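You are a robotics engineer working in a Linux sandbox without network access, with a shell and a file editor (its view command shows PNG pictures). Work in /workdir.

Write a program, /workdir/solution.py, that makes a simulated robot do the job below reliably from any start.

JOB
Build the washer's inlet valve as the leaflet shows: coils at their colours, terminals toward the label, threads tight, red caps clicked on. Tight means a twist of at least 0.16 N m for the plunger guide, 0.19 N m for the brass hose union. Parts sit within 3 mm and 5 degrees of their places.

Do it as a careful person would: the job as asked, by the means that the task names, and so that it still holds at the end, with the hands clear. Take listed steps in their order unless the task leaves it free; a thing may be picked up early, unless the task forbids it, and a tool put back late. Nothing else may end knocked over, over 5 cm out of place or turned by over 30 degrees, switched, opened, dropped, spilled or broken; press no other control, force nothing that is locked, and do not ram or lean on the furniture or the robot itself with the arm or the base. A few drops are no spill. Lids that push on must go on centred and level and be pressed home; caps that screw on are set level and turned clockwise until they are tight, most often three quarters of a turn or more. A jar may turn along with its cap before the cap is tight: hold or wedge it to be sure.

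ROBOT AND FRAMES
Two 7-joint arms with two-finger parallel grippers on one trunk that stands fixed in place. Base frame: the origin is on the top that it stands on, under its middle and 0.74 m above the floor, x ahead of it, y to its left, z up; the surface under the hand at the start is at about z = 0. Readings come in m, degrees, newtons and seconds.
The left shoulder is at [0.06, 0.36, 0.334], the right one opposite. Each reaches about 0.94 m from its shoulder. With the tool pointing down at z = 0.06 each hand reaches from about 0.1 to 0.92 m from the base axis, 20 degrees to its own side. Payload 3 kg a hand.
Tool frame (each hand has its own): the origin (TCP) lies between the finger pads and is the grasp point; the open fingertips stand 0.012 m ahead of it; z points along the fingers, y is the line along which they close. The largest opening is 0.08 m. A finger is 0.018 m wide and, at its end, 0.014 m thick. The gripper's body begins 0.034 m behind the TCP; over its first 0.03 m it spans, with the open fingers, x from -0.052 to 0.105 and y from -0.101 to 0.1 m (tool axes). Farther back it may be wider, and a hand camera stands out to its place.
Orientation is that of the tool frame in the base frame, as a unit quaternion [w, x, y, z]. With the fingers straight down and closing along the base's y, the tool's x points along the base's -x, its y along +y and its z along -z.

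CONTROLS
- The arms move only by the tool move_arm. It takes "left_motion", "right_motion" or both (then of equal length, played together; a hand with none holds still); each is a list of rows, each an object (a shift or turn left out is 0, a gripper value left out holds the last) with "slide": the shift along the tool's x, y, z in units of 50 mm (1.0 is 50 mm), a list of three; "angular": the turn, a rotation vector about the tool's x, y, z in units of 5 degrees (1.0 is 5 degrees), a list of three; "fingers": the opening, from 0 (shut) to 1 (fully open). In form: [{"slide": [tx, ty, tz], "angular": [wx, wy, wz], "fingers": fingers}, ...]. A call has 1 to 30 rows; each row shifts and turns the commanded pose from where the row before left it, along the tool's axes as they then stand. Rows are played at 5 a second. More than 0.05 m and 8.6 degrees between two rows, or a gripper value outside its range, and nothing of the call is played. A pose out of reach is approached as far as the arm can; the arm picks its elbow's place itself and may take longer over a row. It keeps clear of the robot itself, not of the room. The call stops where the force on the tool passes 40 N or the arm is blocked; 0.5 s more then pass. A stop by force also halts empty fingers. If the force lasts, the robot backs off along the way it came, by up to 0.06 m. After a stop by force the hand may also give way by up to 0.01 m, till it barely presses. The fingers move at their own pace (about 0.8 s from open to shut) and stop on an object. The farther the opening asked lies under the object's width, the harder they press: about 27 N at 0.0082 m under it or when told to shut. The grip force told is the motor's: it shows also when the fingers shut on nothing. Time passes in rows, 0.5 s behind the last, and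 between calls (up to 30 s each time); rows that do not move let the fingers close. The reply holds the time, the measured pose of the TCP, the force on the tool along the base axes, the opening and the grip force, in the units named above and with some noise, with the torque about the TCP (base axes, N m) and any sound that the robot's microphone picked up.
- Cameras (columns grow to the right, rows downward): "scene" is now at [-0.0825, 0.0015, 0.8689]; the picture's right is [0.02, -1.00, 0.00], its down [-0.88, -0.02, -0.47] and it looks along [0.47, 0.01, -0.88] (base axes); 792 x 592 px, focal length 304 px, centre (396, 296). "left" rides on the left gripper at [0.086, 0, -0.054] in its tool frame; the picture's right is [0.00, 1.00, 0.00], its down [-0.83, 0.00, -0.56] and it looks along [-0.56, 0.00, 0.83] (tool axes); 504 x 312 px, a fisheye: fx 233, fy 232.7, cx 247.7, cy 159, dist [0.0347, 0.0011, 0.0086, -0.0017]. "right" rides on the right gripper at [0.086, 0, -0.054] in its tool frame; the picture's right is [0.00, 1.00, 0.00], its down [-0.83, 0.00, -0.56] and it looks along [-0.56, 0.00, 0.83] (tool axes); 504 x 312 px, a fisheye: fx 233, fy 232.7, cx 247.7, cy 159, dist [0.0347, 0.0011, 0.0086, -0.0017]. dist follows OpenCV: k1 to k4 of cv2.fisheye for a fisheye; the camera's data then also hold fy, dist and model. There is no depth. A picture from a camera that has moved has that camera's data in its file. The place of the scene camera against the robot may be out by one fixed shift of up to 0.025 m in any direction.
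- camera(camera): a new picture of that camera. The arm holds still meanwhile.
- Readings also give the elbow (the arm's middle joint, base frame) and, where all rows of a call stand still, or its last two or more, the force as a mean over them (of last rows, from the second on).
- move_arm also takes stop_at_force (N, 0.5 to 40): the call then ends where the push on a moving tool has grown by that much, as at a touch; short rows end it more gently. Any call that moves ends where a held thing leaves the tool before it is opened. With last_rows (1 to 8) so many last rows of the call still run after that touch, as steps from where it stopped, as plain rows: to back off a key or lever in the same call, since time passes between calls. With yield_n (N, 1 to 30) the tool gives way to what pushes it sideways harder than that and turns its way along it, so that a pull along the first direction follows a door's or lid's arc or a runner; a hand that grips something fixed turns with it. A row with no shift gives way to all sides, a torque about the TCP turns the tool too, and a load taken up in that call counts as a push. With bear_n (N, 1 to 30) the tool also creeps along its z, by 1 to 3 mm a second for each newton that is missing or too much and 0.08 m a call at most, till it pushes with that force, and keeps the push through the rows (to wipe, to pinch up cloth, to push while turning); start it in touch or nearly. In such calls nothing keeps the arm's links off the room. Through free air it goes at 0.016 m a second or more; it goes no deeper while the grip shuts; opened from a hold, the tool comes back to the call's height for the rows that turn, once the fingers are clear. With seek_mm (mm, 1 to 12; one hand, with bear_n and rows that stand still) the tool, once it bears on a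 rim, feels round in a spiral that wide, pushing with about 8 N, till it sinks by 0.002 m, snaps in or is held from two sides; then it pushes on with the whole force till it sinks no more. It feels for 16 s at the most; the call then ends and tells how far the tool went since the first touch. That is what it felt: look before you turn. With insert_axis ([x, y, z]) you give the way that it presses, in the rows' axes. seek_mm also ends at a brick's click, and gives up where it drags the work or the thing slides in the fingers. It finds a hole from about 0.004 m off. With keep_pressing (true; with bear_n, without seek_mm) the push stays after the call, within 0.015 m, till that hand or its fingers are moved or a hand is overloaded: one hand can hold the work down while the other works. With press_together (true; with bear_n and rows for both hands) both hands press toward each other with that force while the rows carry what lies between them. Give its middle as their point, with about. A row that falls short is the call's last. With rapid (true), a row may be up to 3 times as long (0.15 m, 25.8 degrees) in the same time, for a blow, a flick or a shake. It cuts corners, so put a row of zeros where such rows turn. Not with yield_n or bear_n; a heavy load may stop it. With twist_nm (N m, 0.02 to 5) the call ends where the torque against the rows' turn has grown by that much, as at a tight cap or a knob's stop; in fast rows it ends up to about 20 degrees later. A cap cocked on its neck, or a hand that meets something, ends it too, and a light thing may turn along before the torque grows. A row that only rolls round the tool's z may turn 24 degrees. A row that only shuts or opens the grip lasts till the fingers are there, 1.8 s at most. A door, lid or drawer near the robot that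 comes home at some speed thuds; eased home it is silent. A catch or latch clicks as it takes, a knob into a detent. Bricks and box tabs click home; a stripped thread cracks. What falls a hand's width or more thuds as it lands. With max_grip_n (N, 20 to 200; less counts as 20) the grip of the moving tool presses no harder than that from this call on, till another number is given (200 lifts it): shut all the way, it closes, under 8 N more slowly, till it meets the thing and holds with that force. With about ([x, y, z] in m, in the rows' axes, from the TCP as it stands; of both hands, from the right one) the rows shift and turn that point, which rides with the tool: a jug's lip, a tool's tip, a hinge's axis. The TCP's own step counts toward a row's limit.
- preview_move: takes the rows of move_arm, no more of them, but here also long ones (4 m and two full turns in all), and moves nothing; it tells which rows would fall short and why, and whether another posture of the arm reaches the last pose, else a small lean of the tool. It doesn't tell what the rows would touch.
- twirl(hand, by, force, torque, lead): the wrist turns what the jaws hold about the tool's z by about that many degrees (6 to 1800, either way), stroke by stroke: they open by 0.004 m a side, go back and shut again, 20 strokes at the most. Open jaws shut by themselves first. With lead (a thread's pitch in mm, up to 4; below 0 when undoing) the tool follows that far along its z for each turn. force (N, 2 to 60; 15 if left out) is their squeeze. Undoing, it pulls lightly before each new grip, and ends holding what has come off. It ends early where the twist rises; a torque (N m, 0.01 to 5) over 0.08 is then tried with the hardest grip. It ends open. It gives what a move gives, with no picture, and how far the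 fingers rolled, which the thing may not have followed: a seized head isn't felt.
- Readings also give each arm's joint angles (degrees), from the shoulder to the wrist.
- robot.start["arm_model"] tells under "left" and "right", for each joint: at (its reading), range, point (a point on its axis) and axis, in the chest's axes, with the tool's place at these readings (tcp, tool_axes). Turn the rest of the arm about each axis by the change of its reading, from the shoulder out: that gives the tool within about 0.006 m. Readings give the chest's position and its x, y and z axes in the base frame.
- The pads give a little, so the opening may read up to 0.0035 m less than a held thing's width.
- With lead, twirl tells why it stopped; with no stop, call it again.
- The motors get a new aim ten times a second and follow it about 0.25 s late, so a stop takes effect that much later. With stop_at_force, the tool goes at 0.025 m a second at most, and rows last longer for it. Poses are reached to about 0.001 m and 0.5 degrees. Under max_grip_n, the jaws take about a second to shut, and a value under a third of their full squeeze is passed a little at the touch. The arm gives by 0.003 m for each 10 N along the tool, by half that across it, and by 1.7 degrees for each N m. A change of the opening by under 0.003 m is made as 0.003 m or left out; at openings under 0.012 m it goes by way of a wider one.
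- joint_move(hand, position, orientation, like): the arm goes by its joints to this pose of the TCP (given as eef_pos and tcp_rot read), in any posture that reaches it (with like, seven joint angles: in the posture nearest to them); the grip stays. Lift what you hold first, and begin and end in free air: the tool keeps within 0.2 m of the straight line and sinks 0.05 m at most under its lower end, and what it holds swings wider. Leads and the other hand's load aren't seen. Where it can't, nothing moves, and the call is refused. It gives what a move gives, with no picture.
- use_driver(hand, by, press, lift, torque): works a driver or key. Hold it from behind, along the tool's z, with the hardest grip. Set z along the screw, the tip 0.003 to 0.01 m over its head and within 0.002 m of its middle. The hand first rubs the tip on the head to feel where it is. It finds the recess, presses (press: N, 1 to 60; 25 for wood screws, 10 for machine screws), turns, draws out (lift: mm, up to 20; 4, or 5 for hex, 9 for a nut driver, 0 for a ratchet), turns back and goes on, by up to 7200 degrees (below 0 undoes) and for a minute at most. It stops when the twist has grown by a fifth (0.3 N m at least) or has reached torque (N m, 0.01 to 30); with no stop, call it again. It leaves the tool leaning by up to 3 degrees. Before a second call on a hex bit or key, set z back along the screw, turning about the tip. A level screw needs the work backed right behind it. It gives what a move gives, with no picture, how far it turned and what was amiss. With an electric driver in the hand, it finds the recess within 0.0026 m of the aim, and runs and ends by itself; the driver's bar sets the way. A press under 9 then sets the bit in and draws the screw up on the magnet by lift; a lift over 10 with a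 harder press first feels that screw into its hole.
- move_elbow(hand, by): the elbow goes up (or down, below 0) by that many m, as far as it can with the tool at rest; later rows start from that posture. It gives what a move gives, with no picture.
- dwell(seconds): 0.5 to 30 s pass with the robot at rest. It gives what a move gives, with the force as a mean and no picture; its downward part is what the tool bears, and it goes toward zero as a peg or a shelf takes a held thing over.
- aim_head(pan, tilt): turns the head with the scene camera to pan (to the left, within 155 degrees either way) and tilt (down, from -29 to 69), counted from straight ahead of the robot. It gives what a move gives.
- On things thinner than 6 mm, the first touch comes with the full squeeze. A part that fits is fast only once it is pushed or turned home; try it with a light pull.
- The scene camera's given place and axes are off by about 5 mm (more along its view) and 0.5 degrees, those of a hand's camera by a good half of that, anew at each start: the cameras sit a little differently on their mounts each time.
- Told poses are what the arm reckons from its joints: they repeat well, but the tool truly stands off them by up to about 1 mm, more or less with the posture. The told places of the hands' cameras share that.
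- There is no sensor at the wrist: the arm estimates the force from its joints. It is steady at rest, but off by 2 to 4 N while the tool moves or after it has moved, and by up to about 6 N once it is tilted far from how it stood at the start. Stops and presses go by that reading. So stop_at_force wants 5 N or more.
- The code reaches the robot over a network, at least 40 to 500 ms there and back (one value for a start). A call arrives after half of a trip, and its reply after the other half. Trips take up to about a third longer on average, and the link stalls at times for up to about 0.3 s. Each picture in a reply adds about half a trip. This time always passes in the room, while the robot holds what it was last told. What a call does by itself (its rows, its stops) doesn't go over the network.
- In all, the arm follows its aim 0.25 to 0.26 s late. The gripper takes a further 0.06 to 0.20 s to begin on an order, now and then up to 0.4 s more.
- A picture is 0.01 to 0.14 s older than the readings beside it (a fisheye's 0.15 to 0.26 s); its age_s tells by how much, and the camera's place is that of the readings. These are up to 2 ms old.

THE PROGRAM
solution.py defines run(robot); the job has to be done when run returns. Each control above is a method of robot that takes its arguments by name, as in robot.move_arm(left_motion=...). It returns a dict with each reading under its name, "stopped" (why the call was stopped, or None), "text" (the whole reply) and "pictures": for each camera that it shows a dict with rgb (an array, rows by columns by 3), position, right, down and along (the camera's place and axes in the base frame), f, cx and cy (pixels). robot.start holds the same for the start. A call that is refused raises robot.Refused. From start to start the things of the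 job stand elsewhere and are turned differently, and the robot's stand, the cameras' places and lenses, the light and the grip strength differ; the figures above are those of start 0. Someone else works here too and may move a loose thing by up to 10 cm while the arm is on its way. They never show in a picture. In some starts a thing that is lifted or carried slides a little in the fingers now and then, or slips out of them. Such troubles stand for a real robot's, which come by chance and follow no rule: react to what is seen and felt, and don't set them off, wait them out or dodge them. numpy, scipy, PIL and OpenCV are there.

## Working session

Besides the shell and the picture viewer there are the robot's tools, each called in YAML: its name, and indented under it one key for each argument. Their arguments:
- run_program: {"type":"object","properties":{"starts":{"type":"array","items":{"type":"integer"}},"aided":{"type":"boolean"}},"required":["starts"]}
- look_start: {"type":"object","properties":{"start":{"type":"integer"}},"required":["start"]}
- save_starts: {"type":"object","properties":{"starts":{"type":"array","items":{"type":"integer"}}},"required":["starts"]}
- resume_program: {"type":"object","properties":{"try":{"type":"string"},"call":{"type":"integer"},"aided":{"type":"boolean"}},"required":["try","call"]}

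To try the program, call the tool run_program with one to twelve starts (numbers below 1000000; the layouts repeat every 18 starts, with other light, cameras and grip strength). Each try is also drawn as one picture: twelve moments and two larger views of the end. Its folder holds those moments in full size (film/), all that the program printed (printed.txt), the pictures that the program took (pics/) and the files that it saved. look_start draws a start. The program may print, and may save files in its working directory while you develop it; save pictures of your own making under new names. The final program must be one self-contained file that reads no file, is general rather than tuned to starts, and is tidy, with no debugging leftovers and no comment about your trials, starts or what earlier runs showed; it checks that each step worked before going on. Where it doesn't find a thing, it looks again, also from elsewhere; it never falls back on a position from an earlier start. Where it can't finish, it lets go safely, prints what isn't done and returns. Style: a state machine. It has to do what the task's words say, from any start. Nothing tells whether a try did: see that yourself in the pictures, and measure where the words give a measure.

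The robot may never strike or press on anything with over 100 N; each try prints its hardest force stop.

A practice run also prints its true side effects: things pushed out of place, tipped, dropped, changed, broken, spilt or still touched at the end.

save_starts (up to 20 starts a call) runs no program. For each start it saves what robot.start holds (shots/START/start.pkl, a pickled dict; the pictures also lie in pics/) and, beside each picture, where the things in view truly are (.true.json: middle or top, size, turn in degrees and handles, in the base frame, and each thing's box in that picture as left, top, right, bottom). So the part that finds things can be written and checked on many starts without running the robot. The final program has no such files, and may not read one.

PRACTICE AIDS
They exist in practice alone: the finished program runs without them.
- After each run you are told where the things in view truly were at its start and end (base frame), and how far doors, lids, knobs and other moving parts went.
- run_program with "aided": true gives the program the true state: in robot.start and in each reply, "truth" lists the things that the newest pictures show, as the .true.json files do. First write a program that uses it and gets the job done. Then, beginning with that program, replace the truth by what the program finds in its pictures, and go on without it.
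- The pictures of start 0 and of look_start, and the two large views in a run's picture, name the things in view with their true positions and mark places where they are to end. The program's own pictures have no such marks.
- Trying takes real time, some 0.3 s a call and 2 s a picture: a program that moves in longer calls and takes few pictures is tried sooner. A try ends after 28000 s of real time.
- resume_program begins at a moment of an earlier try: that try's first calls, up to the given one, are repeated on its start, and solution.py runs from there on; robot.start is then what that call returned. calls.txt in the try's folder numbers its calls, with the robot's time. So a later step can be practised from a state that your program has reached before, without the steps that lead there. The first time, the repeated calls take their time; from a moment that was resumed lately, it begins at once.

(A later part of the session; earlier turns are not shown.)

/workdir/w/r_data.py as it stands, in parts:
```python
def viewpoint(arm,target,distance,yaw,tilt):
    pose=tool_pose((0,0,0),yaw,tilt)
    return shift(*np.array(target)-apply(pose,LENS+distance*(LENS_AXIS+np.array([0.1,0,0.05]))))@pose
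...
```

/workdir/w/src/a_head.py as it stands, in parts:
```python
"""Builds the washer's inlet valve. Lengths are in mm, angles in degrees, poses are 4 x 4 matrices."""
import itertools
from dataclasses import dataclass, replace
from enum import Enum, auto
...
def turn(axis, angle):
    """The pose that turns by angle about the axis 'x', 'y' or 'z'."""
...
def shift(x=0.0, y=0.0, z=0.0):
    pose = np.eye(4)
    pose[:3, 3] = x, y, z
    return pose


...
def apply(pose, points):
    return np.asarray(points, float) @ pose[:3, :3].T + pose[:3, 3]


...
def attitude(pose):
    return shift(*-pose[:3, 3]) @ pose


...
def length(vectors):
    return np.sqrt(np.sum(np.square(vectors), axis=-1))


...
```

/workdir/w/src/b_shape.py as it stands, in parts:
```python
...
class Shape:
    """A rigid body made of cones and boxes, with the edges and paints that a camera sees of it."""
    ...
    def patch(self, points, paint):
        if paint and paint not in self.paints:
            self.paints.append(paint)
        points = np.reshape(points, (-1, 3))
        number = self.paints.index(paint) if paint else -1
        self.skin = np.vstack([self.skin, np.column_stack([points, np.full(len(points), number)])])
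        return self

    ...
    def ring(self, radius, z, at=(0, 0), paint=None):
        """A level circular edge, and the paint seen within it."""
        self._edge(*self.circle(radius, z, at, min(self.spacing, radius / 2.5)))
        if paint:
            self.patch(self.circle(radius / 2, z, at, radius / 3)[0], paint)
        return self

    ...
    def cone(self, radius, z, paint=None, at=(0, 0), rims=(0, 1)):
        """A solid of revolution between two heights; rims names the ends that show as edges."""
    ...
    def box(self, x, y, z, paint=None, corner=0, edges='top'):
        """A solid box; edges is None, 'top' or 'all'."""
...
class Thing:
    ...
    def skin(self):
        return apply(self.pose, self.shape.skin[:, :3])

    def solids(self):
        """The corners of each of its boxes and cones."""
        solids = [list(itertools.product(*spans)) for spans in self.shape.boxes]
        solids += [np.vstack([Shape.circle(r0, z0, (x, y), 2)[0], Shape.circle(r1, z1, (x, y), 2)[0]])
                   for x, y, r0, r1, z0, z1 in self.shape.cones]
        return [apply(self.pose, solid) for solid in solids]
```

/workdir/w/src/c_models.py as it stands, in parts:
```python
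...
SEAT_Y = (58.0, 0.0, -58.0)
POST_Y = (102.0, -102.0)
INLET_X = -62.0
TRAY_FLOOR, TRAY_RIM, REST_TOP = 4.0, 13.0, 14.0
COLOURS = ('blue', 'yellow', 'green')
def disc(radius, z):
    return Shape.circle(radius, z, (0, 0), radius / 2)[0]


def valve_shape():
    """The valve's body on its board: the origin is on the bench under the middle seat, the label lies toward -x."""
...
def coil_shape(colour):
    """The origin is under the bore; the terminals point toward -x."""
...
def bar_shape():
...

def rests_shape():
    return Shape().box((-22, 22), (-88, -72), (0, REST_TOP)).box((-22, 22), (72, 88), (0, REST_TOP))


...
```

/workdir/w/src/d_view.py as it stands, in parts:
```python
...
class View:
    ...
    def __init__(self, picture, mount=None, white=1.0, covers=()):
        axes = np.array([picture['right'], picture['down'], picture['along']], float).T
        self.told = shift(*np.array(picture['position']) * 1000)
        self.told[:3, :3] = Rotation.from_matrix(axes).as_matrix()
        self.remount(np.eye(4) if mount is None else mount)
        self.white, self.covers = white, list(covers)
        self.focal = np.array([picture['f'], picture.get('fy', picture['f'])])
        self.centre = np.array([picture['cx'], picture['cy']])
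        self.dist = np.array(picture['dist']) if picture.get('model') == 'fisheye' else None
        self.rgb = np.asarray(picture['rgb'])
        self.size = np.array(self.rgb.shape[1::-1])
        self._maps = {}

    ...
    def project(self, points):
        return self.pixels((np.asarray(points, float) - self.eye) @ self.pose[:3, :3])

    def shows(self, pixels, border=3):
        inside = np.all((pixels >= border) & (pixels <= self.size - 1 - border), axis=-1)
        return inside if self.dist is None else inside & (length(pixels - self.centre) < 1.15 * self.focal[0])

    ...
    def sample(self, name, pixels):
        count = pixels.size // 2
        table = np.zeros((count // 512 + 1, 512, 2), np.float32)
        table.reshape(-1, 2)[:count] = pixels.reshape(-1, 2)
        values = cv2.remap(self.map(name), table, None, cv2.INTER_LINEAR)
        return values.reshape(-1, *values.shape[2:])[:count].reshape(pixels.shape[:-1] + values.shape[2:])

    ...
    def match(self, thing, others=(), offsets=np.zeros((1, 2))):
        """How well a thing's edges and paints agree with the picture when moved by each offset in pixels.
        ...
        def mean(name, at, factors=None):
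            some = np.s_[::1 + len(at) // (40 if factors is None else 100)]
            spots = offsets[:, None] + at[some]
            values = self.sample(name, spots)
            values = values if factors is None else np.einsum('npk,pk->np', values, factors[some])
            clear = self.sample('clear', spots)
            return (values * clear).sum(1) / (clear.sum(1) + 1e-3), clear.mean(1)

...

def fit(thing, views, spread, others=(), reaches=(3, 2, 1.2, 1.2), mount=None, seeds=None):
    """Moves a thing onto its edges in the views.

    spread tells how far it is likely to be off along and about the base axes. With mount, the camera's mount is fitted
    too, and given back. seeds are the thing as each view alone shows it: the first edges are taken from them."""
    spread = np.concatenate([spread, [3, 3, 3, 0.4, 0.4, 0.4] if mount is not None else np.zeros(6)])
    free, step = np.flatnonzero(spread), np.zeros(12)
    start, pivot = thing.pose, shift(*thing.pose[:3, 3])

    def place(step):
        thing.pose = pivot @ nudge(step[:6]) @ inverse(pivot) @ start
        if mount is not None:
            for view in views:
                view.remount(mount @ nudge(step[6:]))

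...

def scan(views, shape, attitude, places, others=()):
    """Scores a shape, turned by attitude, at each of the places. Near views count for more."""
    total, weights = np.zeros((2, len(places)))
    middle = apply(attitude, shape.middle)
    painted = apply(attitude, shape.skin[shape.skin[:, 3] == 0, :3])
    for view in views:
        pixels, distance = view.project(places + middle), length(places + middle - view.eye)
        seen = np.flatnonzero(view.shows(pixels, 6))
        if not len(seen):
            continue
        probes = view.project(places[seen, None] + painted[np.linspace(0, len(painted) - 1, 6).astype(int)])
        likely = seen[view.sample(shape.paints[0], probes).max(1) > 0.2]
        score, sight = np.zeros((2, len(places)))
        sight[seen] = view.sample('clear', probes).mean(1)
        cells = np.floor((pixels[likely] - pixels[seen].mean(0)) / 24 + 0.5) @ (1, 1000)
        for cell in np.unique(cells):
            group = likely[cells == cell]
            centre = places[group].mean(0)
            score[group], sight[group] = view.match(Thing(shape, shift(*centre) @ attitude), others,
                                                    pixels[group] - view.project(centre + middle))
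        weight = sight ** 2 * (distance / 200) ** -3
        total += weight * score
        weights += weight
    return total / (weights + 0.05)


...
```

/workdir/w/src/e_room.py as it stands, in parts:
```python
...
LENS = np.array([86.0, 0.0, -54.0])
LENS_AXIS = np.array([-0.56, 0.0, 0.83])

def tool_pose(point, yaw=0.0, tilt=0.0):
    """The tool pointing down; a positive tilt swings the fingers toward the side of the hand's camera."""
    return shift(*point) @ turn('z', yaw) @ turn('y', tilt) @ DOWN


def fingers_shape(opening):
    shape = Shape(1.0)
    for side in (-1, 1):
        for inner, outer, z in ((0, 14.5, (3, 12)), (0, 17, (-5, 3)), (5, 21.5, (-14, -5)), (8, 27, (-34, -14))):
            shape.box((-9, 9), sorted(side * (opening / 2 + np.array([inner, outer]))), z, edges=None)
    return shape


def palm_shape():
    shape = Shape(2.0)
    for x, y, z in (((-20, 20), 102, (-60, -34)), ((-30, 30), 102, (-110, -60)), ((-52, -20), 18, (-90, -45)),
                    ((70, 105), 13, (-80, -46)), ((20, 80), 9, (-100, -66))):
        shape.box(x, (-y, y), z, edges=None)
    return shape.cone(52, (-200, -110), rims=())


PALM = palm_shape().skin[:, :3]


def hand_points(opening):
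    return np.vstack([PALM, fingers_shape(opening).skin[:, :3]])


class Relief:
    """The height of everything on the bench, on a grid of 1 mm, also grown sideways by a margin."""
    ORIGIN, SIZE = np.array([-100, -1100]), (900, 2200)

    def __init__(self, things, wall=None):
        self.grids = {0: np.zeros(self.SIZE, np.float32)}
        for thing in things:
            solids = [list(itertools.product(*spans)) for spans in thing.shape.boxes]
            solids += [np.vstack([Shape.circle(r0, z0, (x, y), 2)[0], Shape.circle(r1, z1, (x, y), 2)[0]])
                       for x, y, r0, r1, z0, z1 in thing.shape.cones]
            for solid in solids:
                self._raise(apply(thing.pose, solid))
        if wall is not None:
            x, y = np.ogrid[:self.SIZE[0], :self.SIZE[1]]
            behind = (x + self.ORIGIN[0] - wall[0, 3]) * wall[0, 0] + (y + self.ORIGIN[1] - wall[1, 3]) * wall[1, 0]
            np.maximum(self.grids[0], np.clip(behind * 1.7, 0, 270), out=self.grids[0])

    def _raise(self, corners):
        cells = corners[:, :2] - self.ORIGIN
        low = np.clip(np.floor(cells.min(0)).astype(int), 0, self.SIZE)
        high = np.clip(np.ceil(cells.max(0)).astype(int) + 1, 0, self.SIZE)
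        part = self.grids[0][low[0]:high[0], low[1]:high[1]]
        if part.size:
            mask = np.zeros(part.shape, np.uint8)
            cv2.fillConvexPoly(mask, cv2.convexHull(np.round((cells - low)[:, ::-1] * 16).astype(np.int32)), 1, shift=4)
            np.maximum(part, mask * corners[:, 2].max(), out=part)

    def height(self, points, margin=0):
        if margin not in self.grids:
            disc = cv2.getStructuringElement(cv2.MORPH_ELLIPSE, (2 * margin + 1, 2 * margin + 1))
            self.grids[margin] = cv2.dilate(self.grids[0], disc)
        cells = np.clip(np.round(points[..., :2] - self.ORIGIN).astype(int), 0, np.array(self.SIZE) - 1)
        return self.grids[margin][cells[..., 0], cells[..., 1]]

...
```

```bash
cd /workdir; cat > w/ed.py <<'E'
import glob
def path(n): return glob.glob(f'/workdir/w/src/{n}_*.py')[0]
def sub(n,a,b):
    f=path(n);s=open(f).read()
    if s.count(a)!=1: print('FAILED',n,s.count(a),repr(a[:70]));return
    open(f,'w').write(s.replace(a,b))
def tail(n,a,b):
    f=path(n);s=open(f).read();open(f,'w').write(s[:s.index(a)]+b)
def between(n,a,z,b):
    f=path(n);s=open(f).read();i=s.index(a);j=s.index(z,i+1);open(f,'w').write(s[:i]+b+s[j:])
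E
cd w; python3 - <<'E'
from ed import *
sub('d','''        self.rgb = np.asarray(picture['rgb'])
''','''        self.range = 1200 if self.dist is None else 200
        self.rgb = np.asarray(picture['rgb'])
''')
between('d','def fit(thing','    def place(step)','''def fit(thing, views, spread, others=(), reaches=(3, 2, 1.2, 1.2), pivot=None, mount=None, seeds=None):
    """Moves a thing onto its edges in the views.

    spread tells how far it is likely to be off along and about the axes of pivot, or else of the base. With mount, the
    camera's mount is fitted too, and given back. seeds are the thing as each view alone shows it: the first edges are
    taken from them."""
    spread = np.concatenate([spread, [3, 3, 4, 0.4, 0.4, 0.4] if mount is not None else np.zeros(6)])
    free, step = np.flatnonzero(spread), np.zeros(12)
    start, pivot = thing.pose, shift(*thing.pose[:3, 3]) if pivot is None else pivot

''')
tail('d','def scan(views','''def scan(views, shape, turned, places, others=()):
    """Scores a shape that is turned so at each of the places. Near views count for more."""
    total, weights = np.zeros((2, len(places)))
    middle = apply(turned, shape.middle)
    painted = apply(turned, shape.skin[shape.skin[:, 3] == 0, :3])
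    for view in views:
        pixels, distance = view.project(places + middle), length(places + middle - view.eye)
        seen = np.flatnonzero(view.shows(pixels, 6) & (distance < 2 * view.range))
        if not len(seen):
            continue
        probes = view.project(places[seen, None] + painted[np.linspace(0, len(painted) - 1, 6).astype(int)])
        likely = seen[view.sample(shape.paints[0], probes).max(1) > 0.2]
        score, sight = np.zeros((2, len(places)))
        sight[seen] = view.sample('clear', probes).mean(1)
        cells = np.floor((pixels[likely] - pixels[seen].mean(0)) / 24 + 0.5) @ (1, 1000)
        for cell in np.unique(cells):
            group = likely[cells == cell]
            centre = places[group].mean(0)
            score[group], sight[group] = view.match(Thing(shape, shift(*centre) @ turned), others,
                                                    pixels[group] - view.project(centre + middle))
        weight = sight ** 2 * (distance / view.range) ** -3
        total += weight * score
        weights += weight
    return total / (weights + 0.05)


def rate(views, thing, others=()):
    """How well the views show a thing where it is."""
    return scan(views, thing.shape, attitude(thing.pose), thing.pose[None, :3, 3], others)[0]


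def spot(views, shape, attitudes, places, count=1, others=(), twins=(np.eye(4),)):
    """The likeliest poses of a shape that stands at one of the places, as pairs of a score and a thing.

    twins are the turns of the shape that leave it looking nearly the same."""
    scores = np.array([scan(views, shape, turned, places, others) for turned in attitudes])
    found = []
    while len(found) < count and scores.size and scores.max() > 0:
        which, where = np.unravel_index(scores.argmax(), scores.shape)
        things = [Thing(shape, shift(*places[where]) @ attitudes[which] @ twin) for twin in twins]
        middle = things[0].middle
        near = [view for view in views if view.shows(view.project(middle)) and length(middle - view.eye) < 2 * view.range]
        for thing in things:
            fit(thing, near, [1.5, 1.5, 0, 0, 0, 6 * (len(attitudes) > 1)], others, (2.5, 1.5, 1.2))
        found.append(max(((rate(near, thing, others), thing) for thing in things), key=lambda pair: pair[0]))
        scores[:, length(places - places[where]) < 12] = 0
    return sorted(found, key=lambda pair: -pair[0])
''')
tail('c','def rests_shape','''def tray_shape(x, y):
    """A tray that reaches so far from its middle."""
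    shape = Shape(10.0).box((-x, x), (-y, y), (0, TRAY_FLOOR), edges=None)
    for side in (-1, 1):
        shape.box(sorted((side * x, side * (x - 8))), (-y, y), (0, TRAY_RIM), edges=None)
        shape.box((-x, x), sorted((side * y, side * (y - 8))), (0, TRAY_RIM), edges=None)
    return shape


@dataclass(eq=False)
class Kind:
    """How a kind of part looks, is held and goes on. Heights on the valve are those of its foot."""
    name: str
    shape: Shape
    least: float        # the lowest score that it is believed at
    width: float        # between the fingers
    tips: float         # the fingertips' height over its foot
    entry: float        # where it first meets the valve
    rest: float         # where it comes to rest
    home: float         # where it is when fastened
    sides: int = 0      # how many ways round the fingers can take it, 0 if it is round
    squeeze: float = 9  # how far under its width the fingers are told to shut

    @property
    def twins(self):
        return [turn('z', 360 * side / max(self.sides, 1)) for side in range(max(self.sides, 1))]


@dataclass(eq=False)
class Part(Thing):
    kind: Kind


VALVE = valve_shape()
RESTS = Shape().box((-22, 22), (-88, -72), (0, REST_TOP)).box((-22, 22), (72, 88), (0, REST_TOP))
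HOLDER = Shape().cone(8.5, (0, 10))

DIAPHRAGM = Kind('diaphragm', Shape(0.8).patch(disc(6.4, 14), 'bright').cone(10, (0, 2), rims=(1,))
                 .cone(7.75, (2, 14), rims=(1,)).ring(4.9, 14, paint='dark'), 0.25, 15.5, 6, 50, 46, 46, squeeze=3)
PLUNGER = Kind('plunger', Shape(0.8).cone(5, (0, 34), rims=(1,)).patch(disc(2.5, 34), 'bright'),
               0.18, 10, 22, 60, 51, 51)
GUIDE = Kind('plunger guide', Shape(1.2).cone(7.85, (21, 57), 'grey').patch(disc(12.5, 21), 'grey')
             .cone(17, (0, 21), 'dark'), 0.16, 15.7, 37, 85, 49, 42)
COILS = {colour: Kind(f'{colour} coil', coil_shape(colour), 0.2, 36, 22, 99, 63, 63, sides=4) for colour in COLOURS}
BAR = Kind('clamp bar', bar_shape(), 0.2, 28.4, 1, 105, 89, 89, sides=2)
CAP = Kind('red cap', Shape(0.8).cone(7.85, (0, 15), 'red').patch(disc(4, 15), 'red'), 0.2, 15.7, 4, 105, 94, 94)
LIMITER = Kind('flow limiter', Shape(0.8).cone(9.2, (0, 25), 'orange').ring(6.7, 25, paint='dark')
               .patch(disc(7.9, 25), 'orange'), 0.25, 18.3, 18.5, 52, 36, 36)
STRAINER = Kind('strainer', Shape(0.8).cone(6, (0, 6), rims=()).cone(9.2, (6, 7.5), rims=(1,))
                .cone((7.5, 6), (7.5, 21), 'grey', rims=(1,)).patch(disc(3.5, 21), 'bright'), 0.2, 14, 11, 61, 55, 55)
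UNION = Kind('hose union', Shape(1.2).cone(17.4, (0, 19), 'brass').cone(13, (19, 39), 'brass', rims=(1,))
             .cone((13, 6.8), (39, 43), 'brass', rims=()).cone(6.7, (43, 56), 'brass', rims=(1,)).ring(4.2, 56),
             0.22, 26, 27, 76, 46, 41)


def leaflet(colours):
    """The leaflet's steps, for the colours of the three seats: each is a part at its place on the valve."""
    seats, inlet = [(0, y) for y in SEAT_Y], (INLET_X, 0)
    steps = [(kind, seat) for kind in (DIAPHRAGM, PLUNGER, GUIDE) for seat in seats]
    steps += [(COILS[colour], seat) for colour, seat in zip(colours, seats)]
    steps += [(BAR, (0, 0)), *((CAP, (0, y)) for y in POST_Y), (LIMITER, inlet), (STRAINER, inlet), (UNION, inlet)]
    return [Part(kind.shape, shift(*place, kind.home), kind) for kind, place in steps]
''')
sub('e',"LENS_AXIS = np.array([-0.56, 0.0, 0.83])","GAZE = np.array([-0.46, 0.0, 0.88])      # toward the middle of what the hand's camera sees past the fingers\nTALLEST = 270.0")
sub('e','''def fingers_shape(opening):''','''def viewpoint(target, distance, yaw, tilt):
    pose = tool_pose((0, 0, 0), yaw, tilt)
    return shift(*target - apply(pose, LENS + distance * GAZE)) @ pose


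def fingers_shape(opening):''')
tail('e','PALM = palm_shape','''PALM = palm_shape().skin[:, :3]


@functools.lru_cache(maxsize=None)
def finger_points(opening):
    return fingers_shape(opening).skin[:, :3]


class Relief:
    """The height of the ground and of the things on it, on a grid of 1 mm."""
    ORIGIN, SIZE = np.array([-20, -1050]), (800, 2100)
    GROWTH = np.ones((3, 3), np.uint8), cv2.getStructuringElement(cv2.MORPH_CROSS, (3, 3))

    def __init__(self, ground, things):
        self.grids = [(10 * np.broadcast_to(ground, self.SIZE)).astype(np.int16)]
        for corners in (solid for thing in things for solid in thing.solids()):
            cells = np.round((corners[:, :2] - self.ORIGIN)[:, ::-1] * 16).astype(np.int32)
            low = np.maximum(cells.min(0) // 16, 0)
            high = np.maximum(cells.max(0) // 16 + 2, 0)
            window = self.grids[0][low[1]:high[1], low[0]:high[0]]
            if window.size:
                raised = np.zeros(window.shape, np.int16)
                cv2.fillConvexPoly(raised, cv2.convexHull(cells - 16 * low), int(10 * corners[:, 2].max()), shift=4)
                np.maximum(window, raised, out=window)

    @classmethod
    def points(cls, step):
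        """The middles of cells of that size, on the bench."""
        x, y = np.mgrid[:cls.SIZE[0]:step, :cls.SIZE[1]:step] + (step - 1) / 2
        return np.dstack([x + cls.ORIGIN[0], y + cls.ORIGIN[1], 0 * x])

    def height(self, points, margin=0):
        """The greatest height within margin of each point."""
        while len(self.grids) <= margin:
            self.grids.append(cv2.dilate(self.grids[-1], self.GROWTH[len(self.grids) % 2]))
        cells = np.clip(np.round(points[..., :2] - self.ORIGIN).astype(int), 0, np.array(self.SIZE) - 1)
        return self.grids[margin][cells[..., 0], cells[..., 1]] / 10

    def gap(self, points, margin=0):
        """How far the points could sink before one of them touches."""
        return np.min(points[..., 2] - self.height(points, margin))

    def room(self, pose, opening):
        """From 0 where the hand would touch something to 6 where it has plenty of room."""
        palm, fingers = apply(pose, PALM), apply(pose, finger_points(opening))
        for margin in range(6):
            if self.gap(fingers, margin) < 0.3 or self.gap(palm, 2 + 2 * margin) < 2 + margin:
                return margin
        return 6
''')
sub('a','import itertools\n','import functools\nimport itertools\n')
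for n in 'abcdefg':
    f=path(n);s=open(f).read().strip('\n')+'\n'
    open(f,'w').write(s if n=='a' else '\n\n'+s)
E
cd ..; python3 w/t13.py
```

```text
runs/021_start1 [1.05 1.02 0.92] [1.05 1.02 0.92] ['blue', 'yellow', 'green']
  bar [(np.float64(0.92), array([95.92, 11.85, 14.  ]), np.float64(0.4)), (np.float64(0.54), array([95.83, 27.79, 14.  ]), np.float64(0.5))] 7.019054412841797
   [(array([268.72, 249.2 ]), 9, array([284.11, 153.25])), (array([ 295.26, -267.48]), 168, array([282.94, 154.61]))] 8.123992443084717
   scene [(np.float64(0.49), array([350.,  15.]))] [366.51   0.41] 18.68233847618103
   [(np.float64(0.46), array([-2., -1.])), (np.float64(0.48), array([ 0., -3.])), (np.float64(0.41), array([ 2., -1.])), (np.float64(0.44), array([2., 0.])), (np.float64(0.41), array([0., 3.]))] 22.701594591140747
runs/022_start10 [1.03 1.01 0.96] [1.03 1.01 0.96] ['blue', 'yellow', 'green']
  bar [(np.float64(0.93), array([105.99, -27.09,  14.  ]), np.float64(-9.1)), (np.float64(0.56), array([108.47, -11.28,  14.  ]), np.float64(-9.0))] 7.139970064163208
   [(array([376.5, 319.5]), 180, array([282., 152.])), (array([ 296.56, -168.07]), 168, array([283.45, 153.16]))] 8.11542010307312
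   scene [(np.float64(0.57), array([380.,  93.]))] [364.5   99.95] 20.01372194290161
   [(np.float64(0.5), array([-4., -3.])), (np.float64(0.48), array([ 2., -4.])), (np.float64(0.39), array([ 4., -3.])), (np.float64(0.35), array([4., 3.])), (np.float64(0.41), array([-2.,  4.]))] 24.22101068496704
runs/022_start13 [1.   1.02 0.99] [0.99 1.02 0.99] ['blue', 'yellow', 'green']
  bar [(np.float64(0.92), array([103.4,  38.3,  14. ]), np.float64(7.7)), (np.float64(0.53), array([101.21,  53.75,  14.  ]), np.float64(7.7))] 5.2823991775512695
   [(array([315.04, 254.04]), 175, array([282.86, 152.98])), (array([ 346.15, -252.13]), 11, array([281.89, 155.51]))] 5.938361167907715
   scene [(np.float64(0.44), array([386.,   3.]))] [364.34   0.4 ] 10.982156991958618
   [(np.float64(0.47), array([ 2., -2.])), (np.float64(0.36), array([ 0., -0.])), (np.float64(0.41), array([-2., -0.])), (np.float64(0.36), array([-2., -0.])), (np.float64(0.41), array([ 0., -2.]))] 14.993045330047607
runs/022_start15 [1.03 1.01 0.95] [1.03 1.01 0.95] ['blue', 'yellow', 'green']
  bar [(np.float64(0.9), array([105.93, -26.27,  14.  ]), np.float64(-1.9)), (np.float64(0.54), array([106.32, -10.71,  14.  ]), np.float64(-1.9))] 7.218225479125977
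   [(array([ 316.06, -251.78]), 170, array([282.35, 152.34])), (array([ 261.67, -742.91]), 178, array([281.14, 156.49]))] 8.190412282943726
   scene [(np.float64(0.19), array([599.,  -9.]))] [ 365.21 -500.12] 16.525787591934204
   [(np.float64(0.4), array([0., 2.])), (np.float64(0.47), array([-2.,  2.])), (np.float64(0.48), array([-2., -2.])), (np.float64(0.43), array([ 0., -3.])), (np.float64(0.42), array([2., 0.]))] 21.17302703857422
runs/022_start3 [1.03 1.02 0.95] [1.03 1.02 0.95] ['blue', 'yellow', 'green']
  bar [(np.float64(0.92), array([116.28,  41.42,  14.  ]), np.float64(-11.2)), (np.float64(0.5), array([112.93,  24.77,  14.  ]), np.float64(-11.2))] 6.0804829597473145
   [(array([250.43, 150.18]), 167, array([283.14, 151.9 ])), (array([ 340.92, -322.96]), 2, array([281.86, 152.52]))] 7.0477824211120605
   scene [(np.float64(0.42), array([359., -90.]))] [365.39 -99.9 ] 14.465865135192871
   [(np.float64(0.51), array([-2.,  2.])), (np.float64(0.45), array([-2., -1.])), (np.float64(0.49), array([ 0., -3.])), (np.float64(0.43), array([ 2., -1.])), (np.float64(0.42), array([2., 0.]))] 18.560223817825317
runs/022_start5 [1.04 1.01 0.95] [1.04 1.01 0.95] ['blue', 'yellow', 'green']
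  bar [(np.float64(0.92), array([106.14,   1.49,  14.  ]), np.float64(-7.8)), (np.float64(0.54), array([108.29,  17.26,  14.  ]), np.float64(-7.8))] 7.898067474365234
   [(array([297.54, 219.1 ]), 6, array([282.8 , 153.05])), (array([ 314.16, -241.73]), 5, array([281.34, 152.47]))] 9.139961957931519
   scene [(np.float64(0.41), array([353., -12.]))] [365.46   0.57] 16.974263191223145
   [(np.float64(0.49), array([ 0., -3.])), (np.float64(0.45), array([ 2., -3.])), (np.float64(0.37), array([3., 2.])), (np.float64(0.4), array([0., 2.])), (np.float64(0.45), array([-2.,  2.]))] 21.47169852256775
runs/022_start7 [1.04 1.03 0.93] [1.04 1.03 0.93] ['blue', 'yellow', 'green']
  bar [(np.float64(0.91), array([106.56,  52.58,  14.  ]), np.float64(8.4)), (np.float64(0.49), array([115.15,  -4.83,  14.  ]), np.float64(8.5))] 6.166379690170288
   [(array([274.5, 225.5]), 0, array([282., 152.])), (array([ 352.56, -251.33]), 18, array([281.63, 153.02]))] 6.983398199081421
   scene [(np.float64(0.47), array([350.,  15.]))] [365.42  -0.01] 17.593539237976074
   [(np.float64(0.43), array([0., 1.])), (np.float64(0.35), array([-2., -0.])), (np.float64(0.33), array([ 2., -3.])), (np.float64(0.33), array([ 4., -2.])), (np.float64(0.35), array([3., 1.]))] 21.5303955078125
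runs/022_start8 [1.11 1.01 0.88] [1.11 1.01 0.88] None
  bar [(np.float64(0.93), array([101.56,  15.11,  14.  ]), np.float64(-5.5)), (np.float64(0.55), array([103.08,  30.9 ,  14.  ]), np.float64(-5.4))] 8.05460262298584
   [(array([317.86, 271.26]), 176, array([280.83, 151.02])), (array([ 259.71, -229.88]), 175, array([280.87, 151.36]))] 9.15145492553711
   scene [(np.float64(0.43), array([383.,  12.]))] [364.77   0.  ] 19.457658529281616
   [(np.float64(0.44), array([3., 2.])), (np.float64(0.44), array([0., 3.])), (np.float64(0.39), array([-2., -1.])), (np.float64(0.43), array([ 0., -1.])), (np.float64(0.47), array([ 2., -1.]))] 22.92113423347473
```

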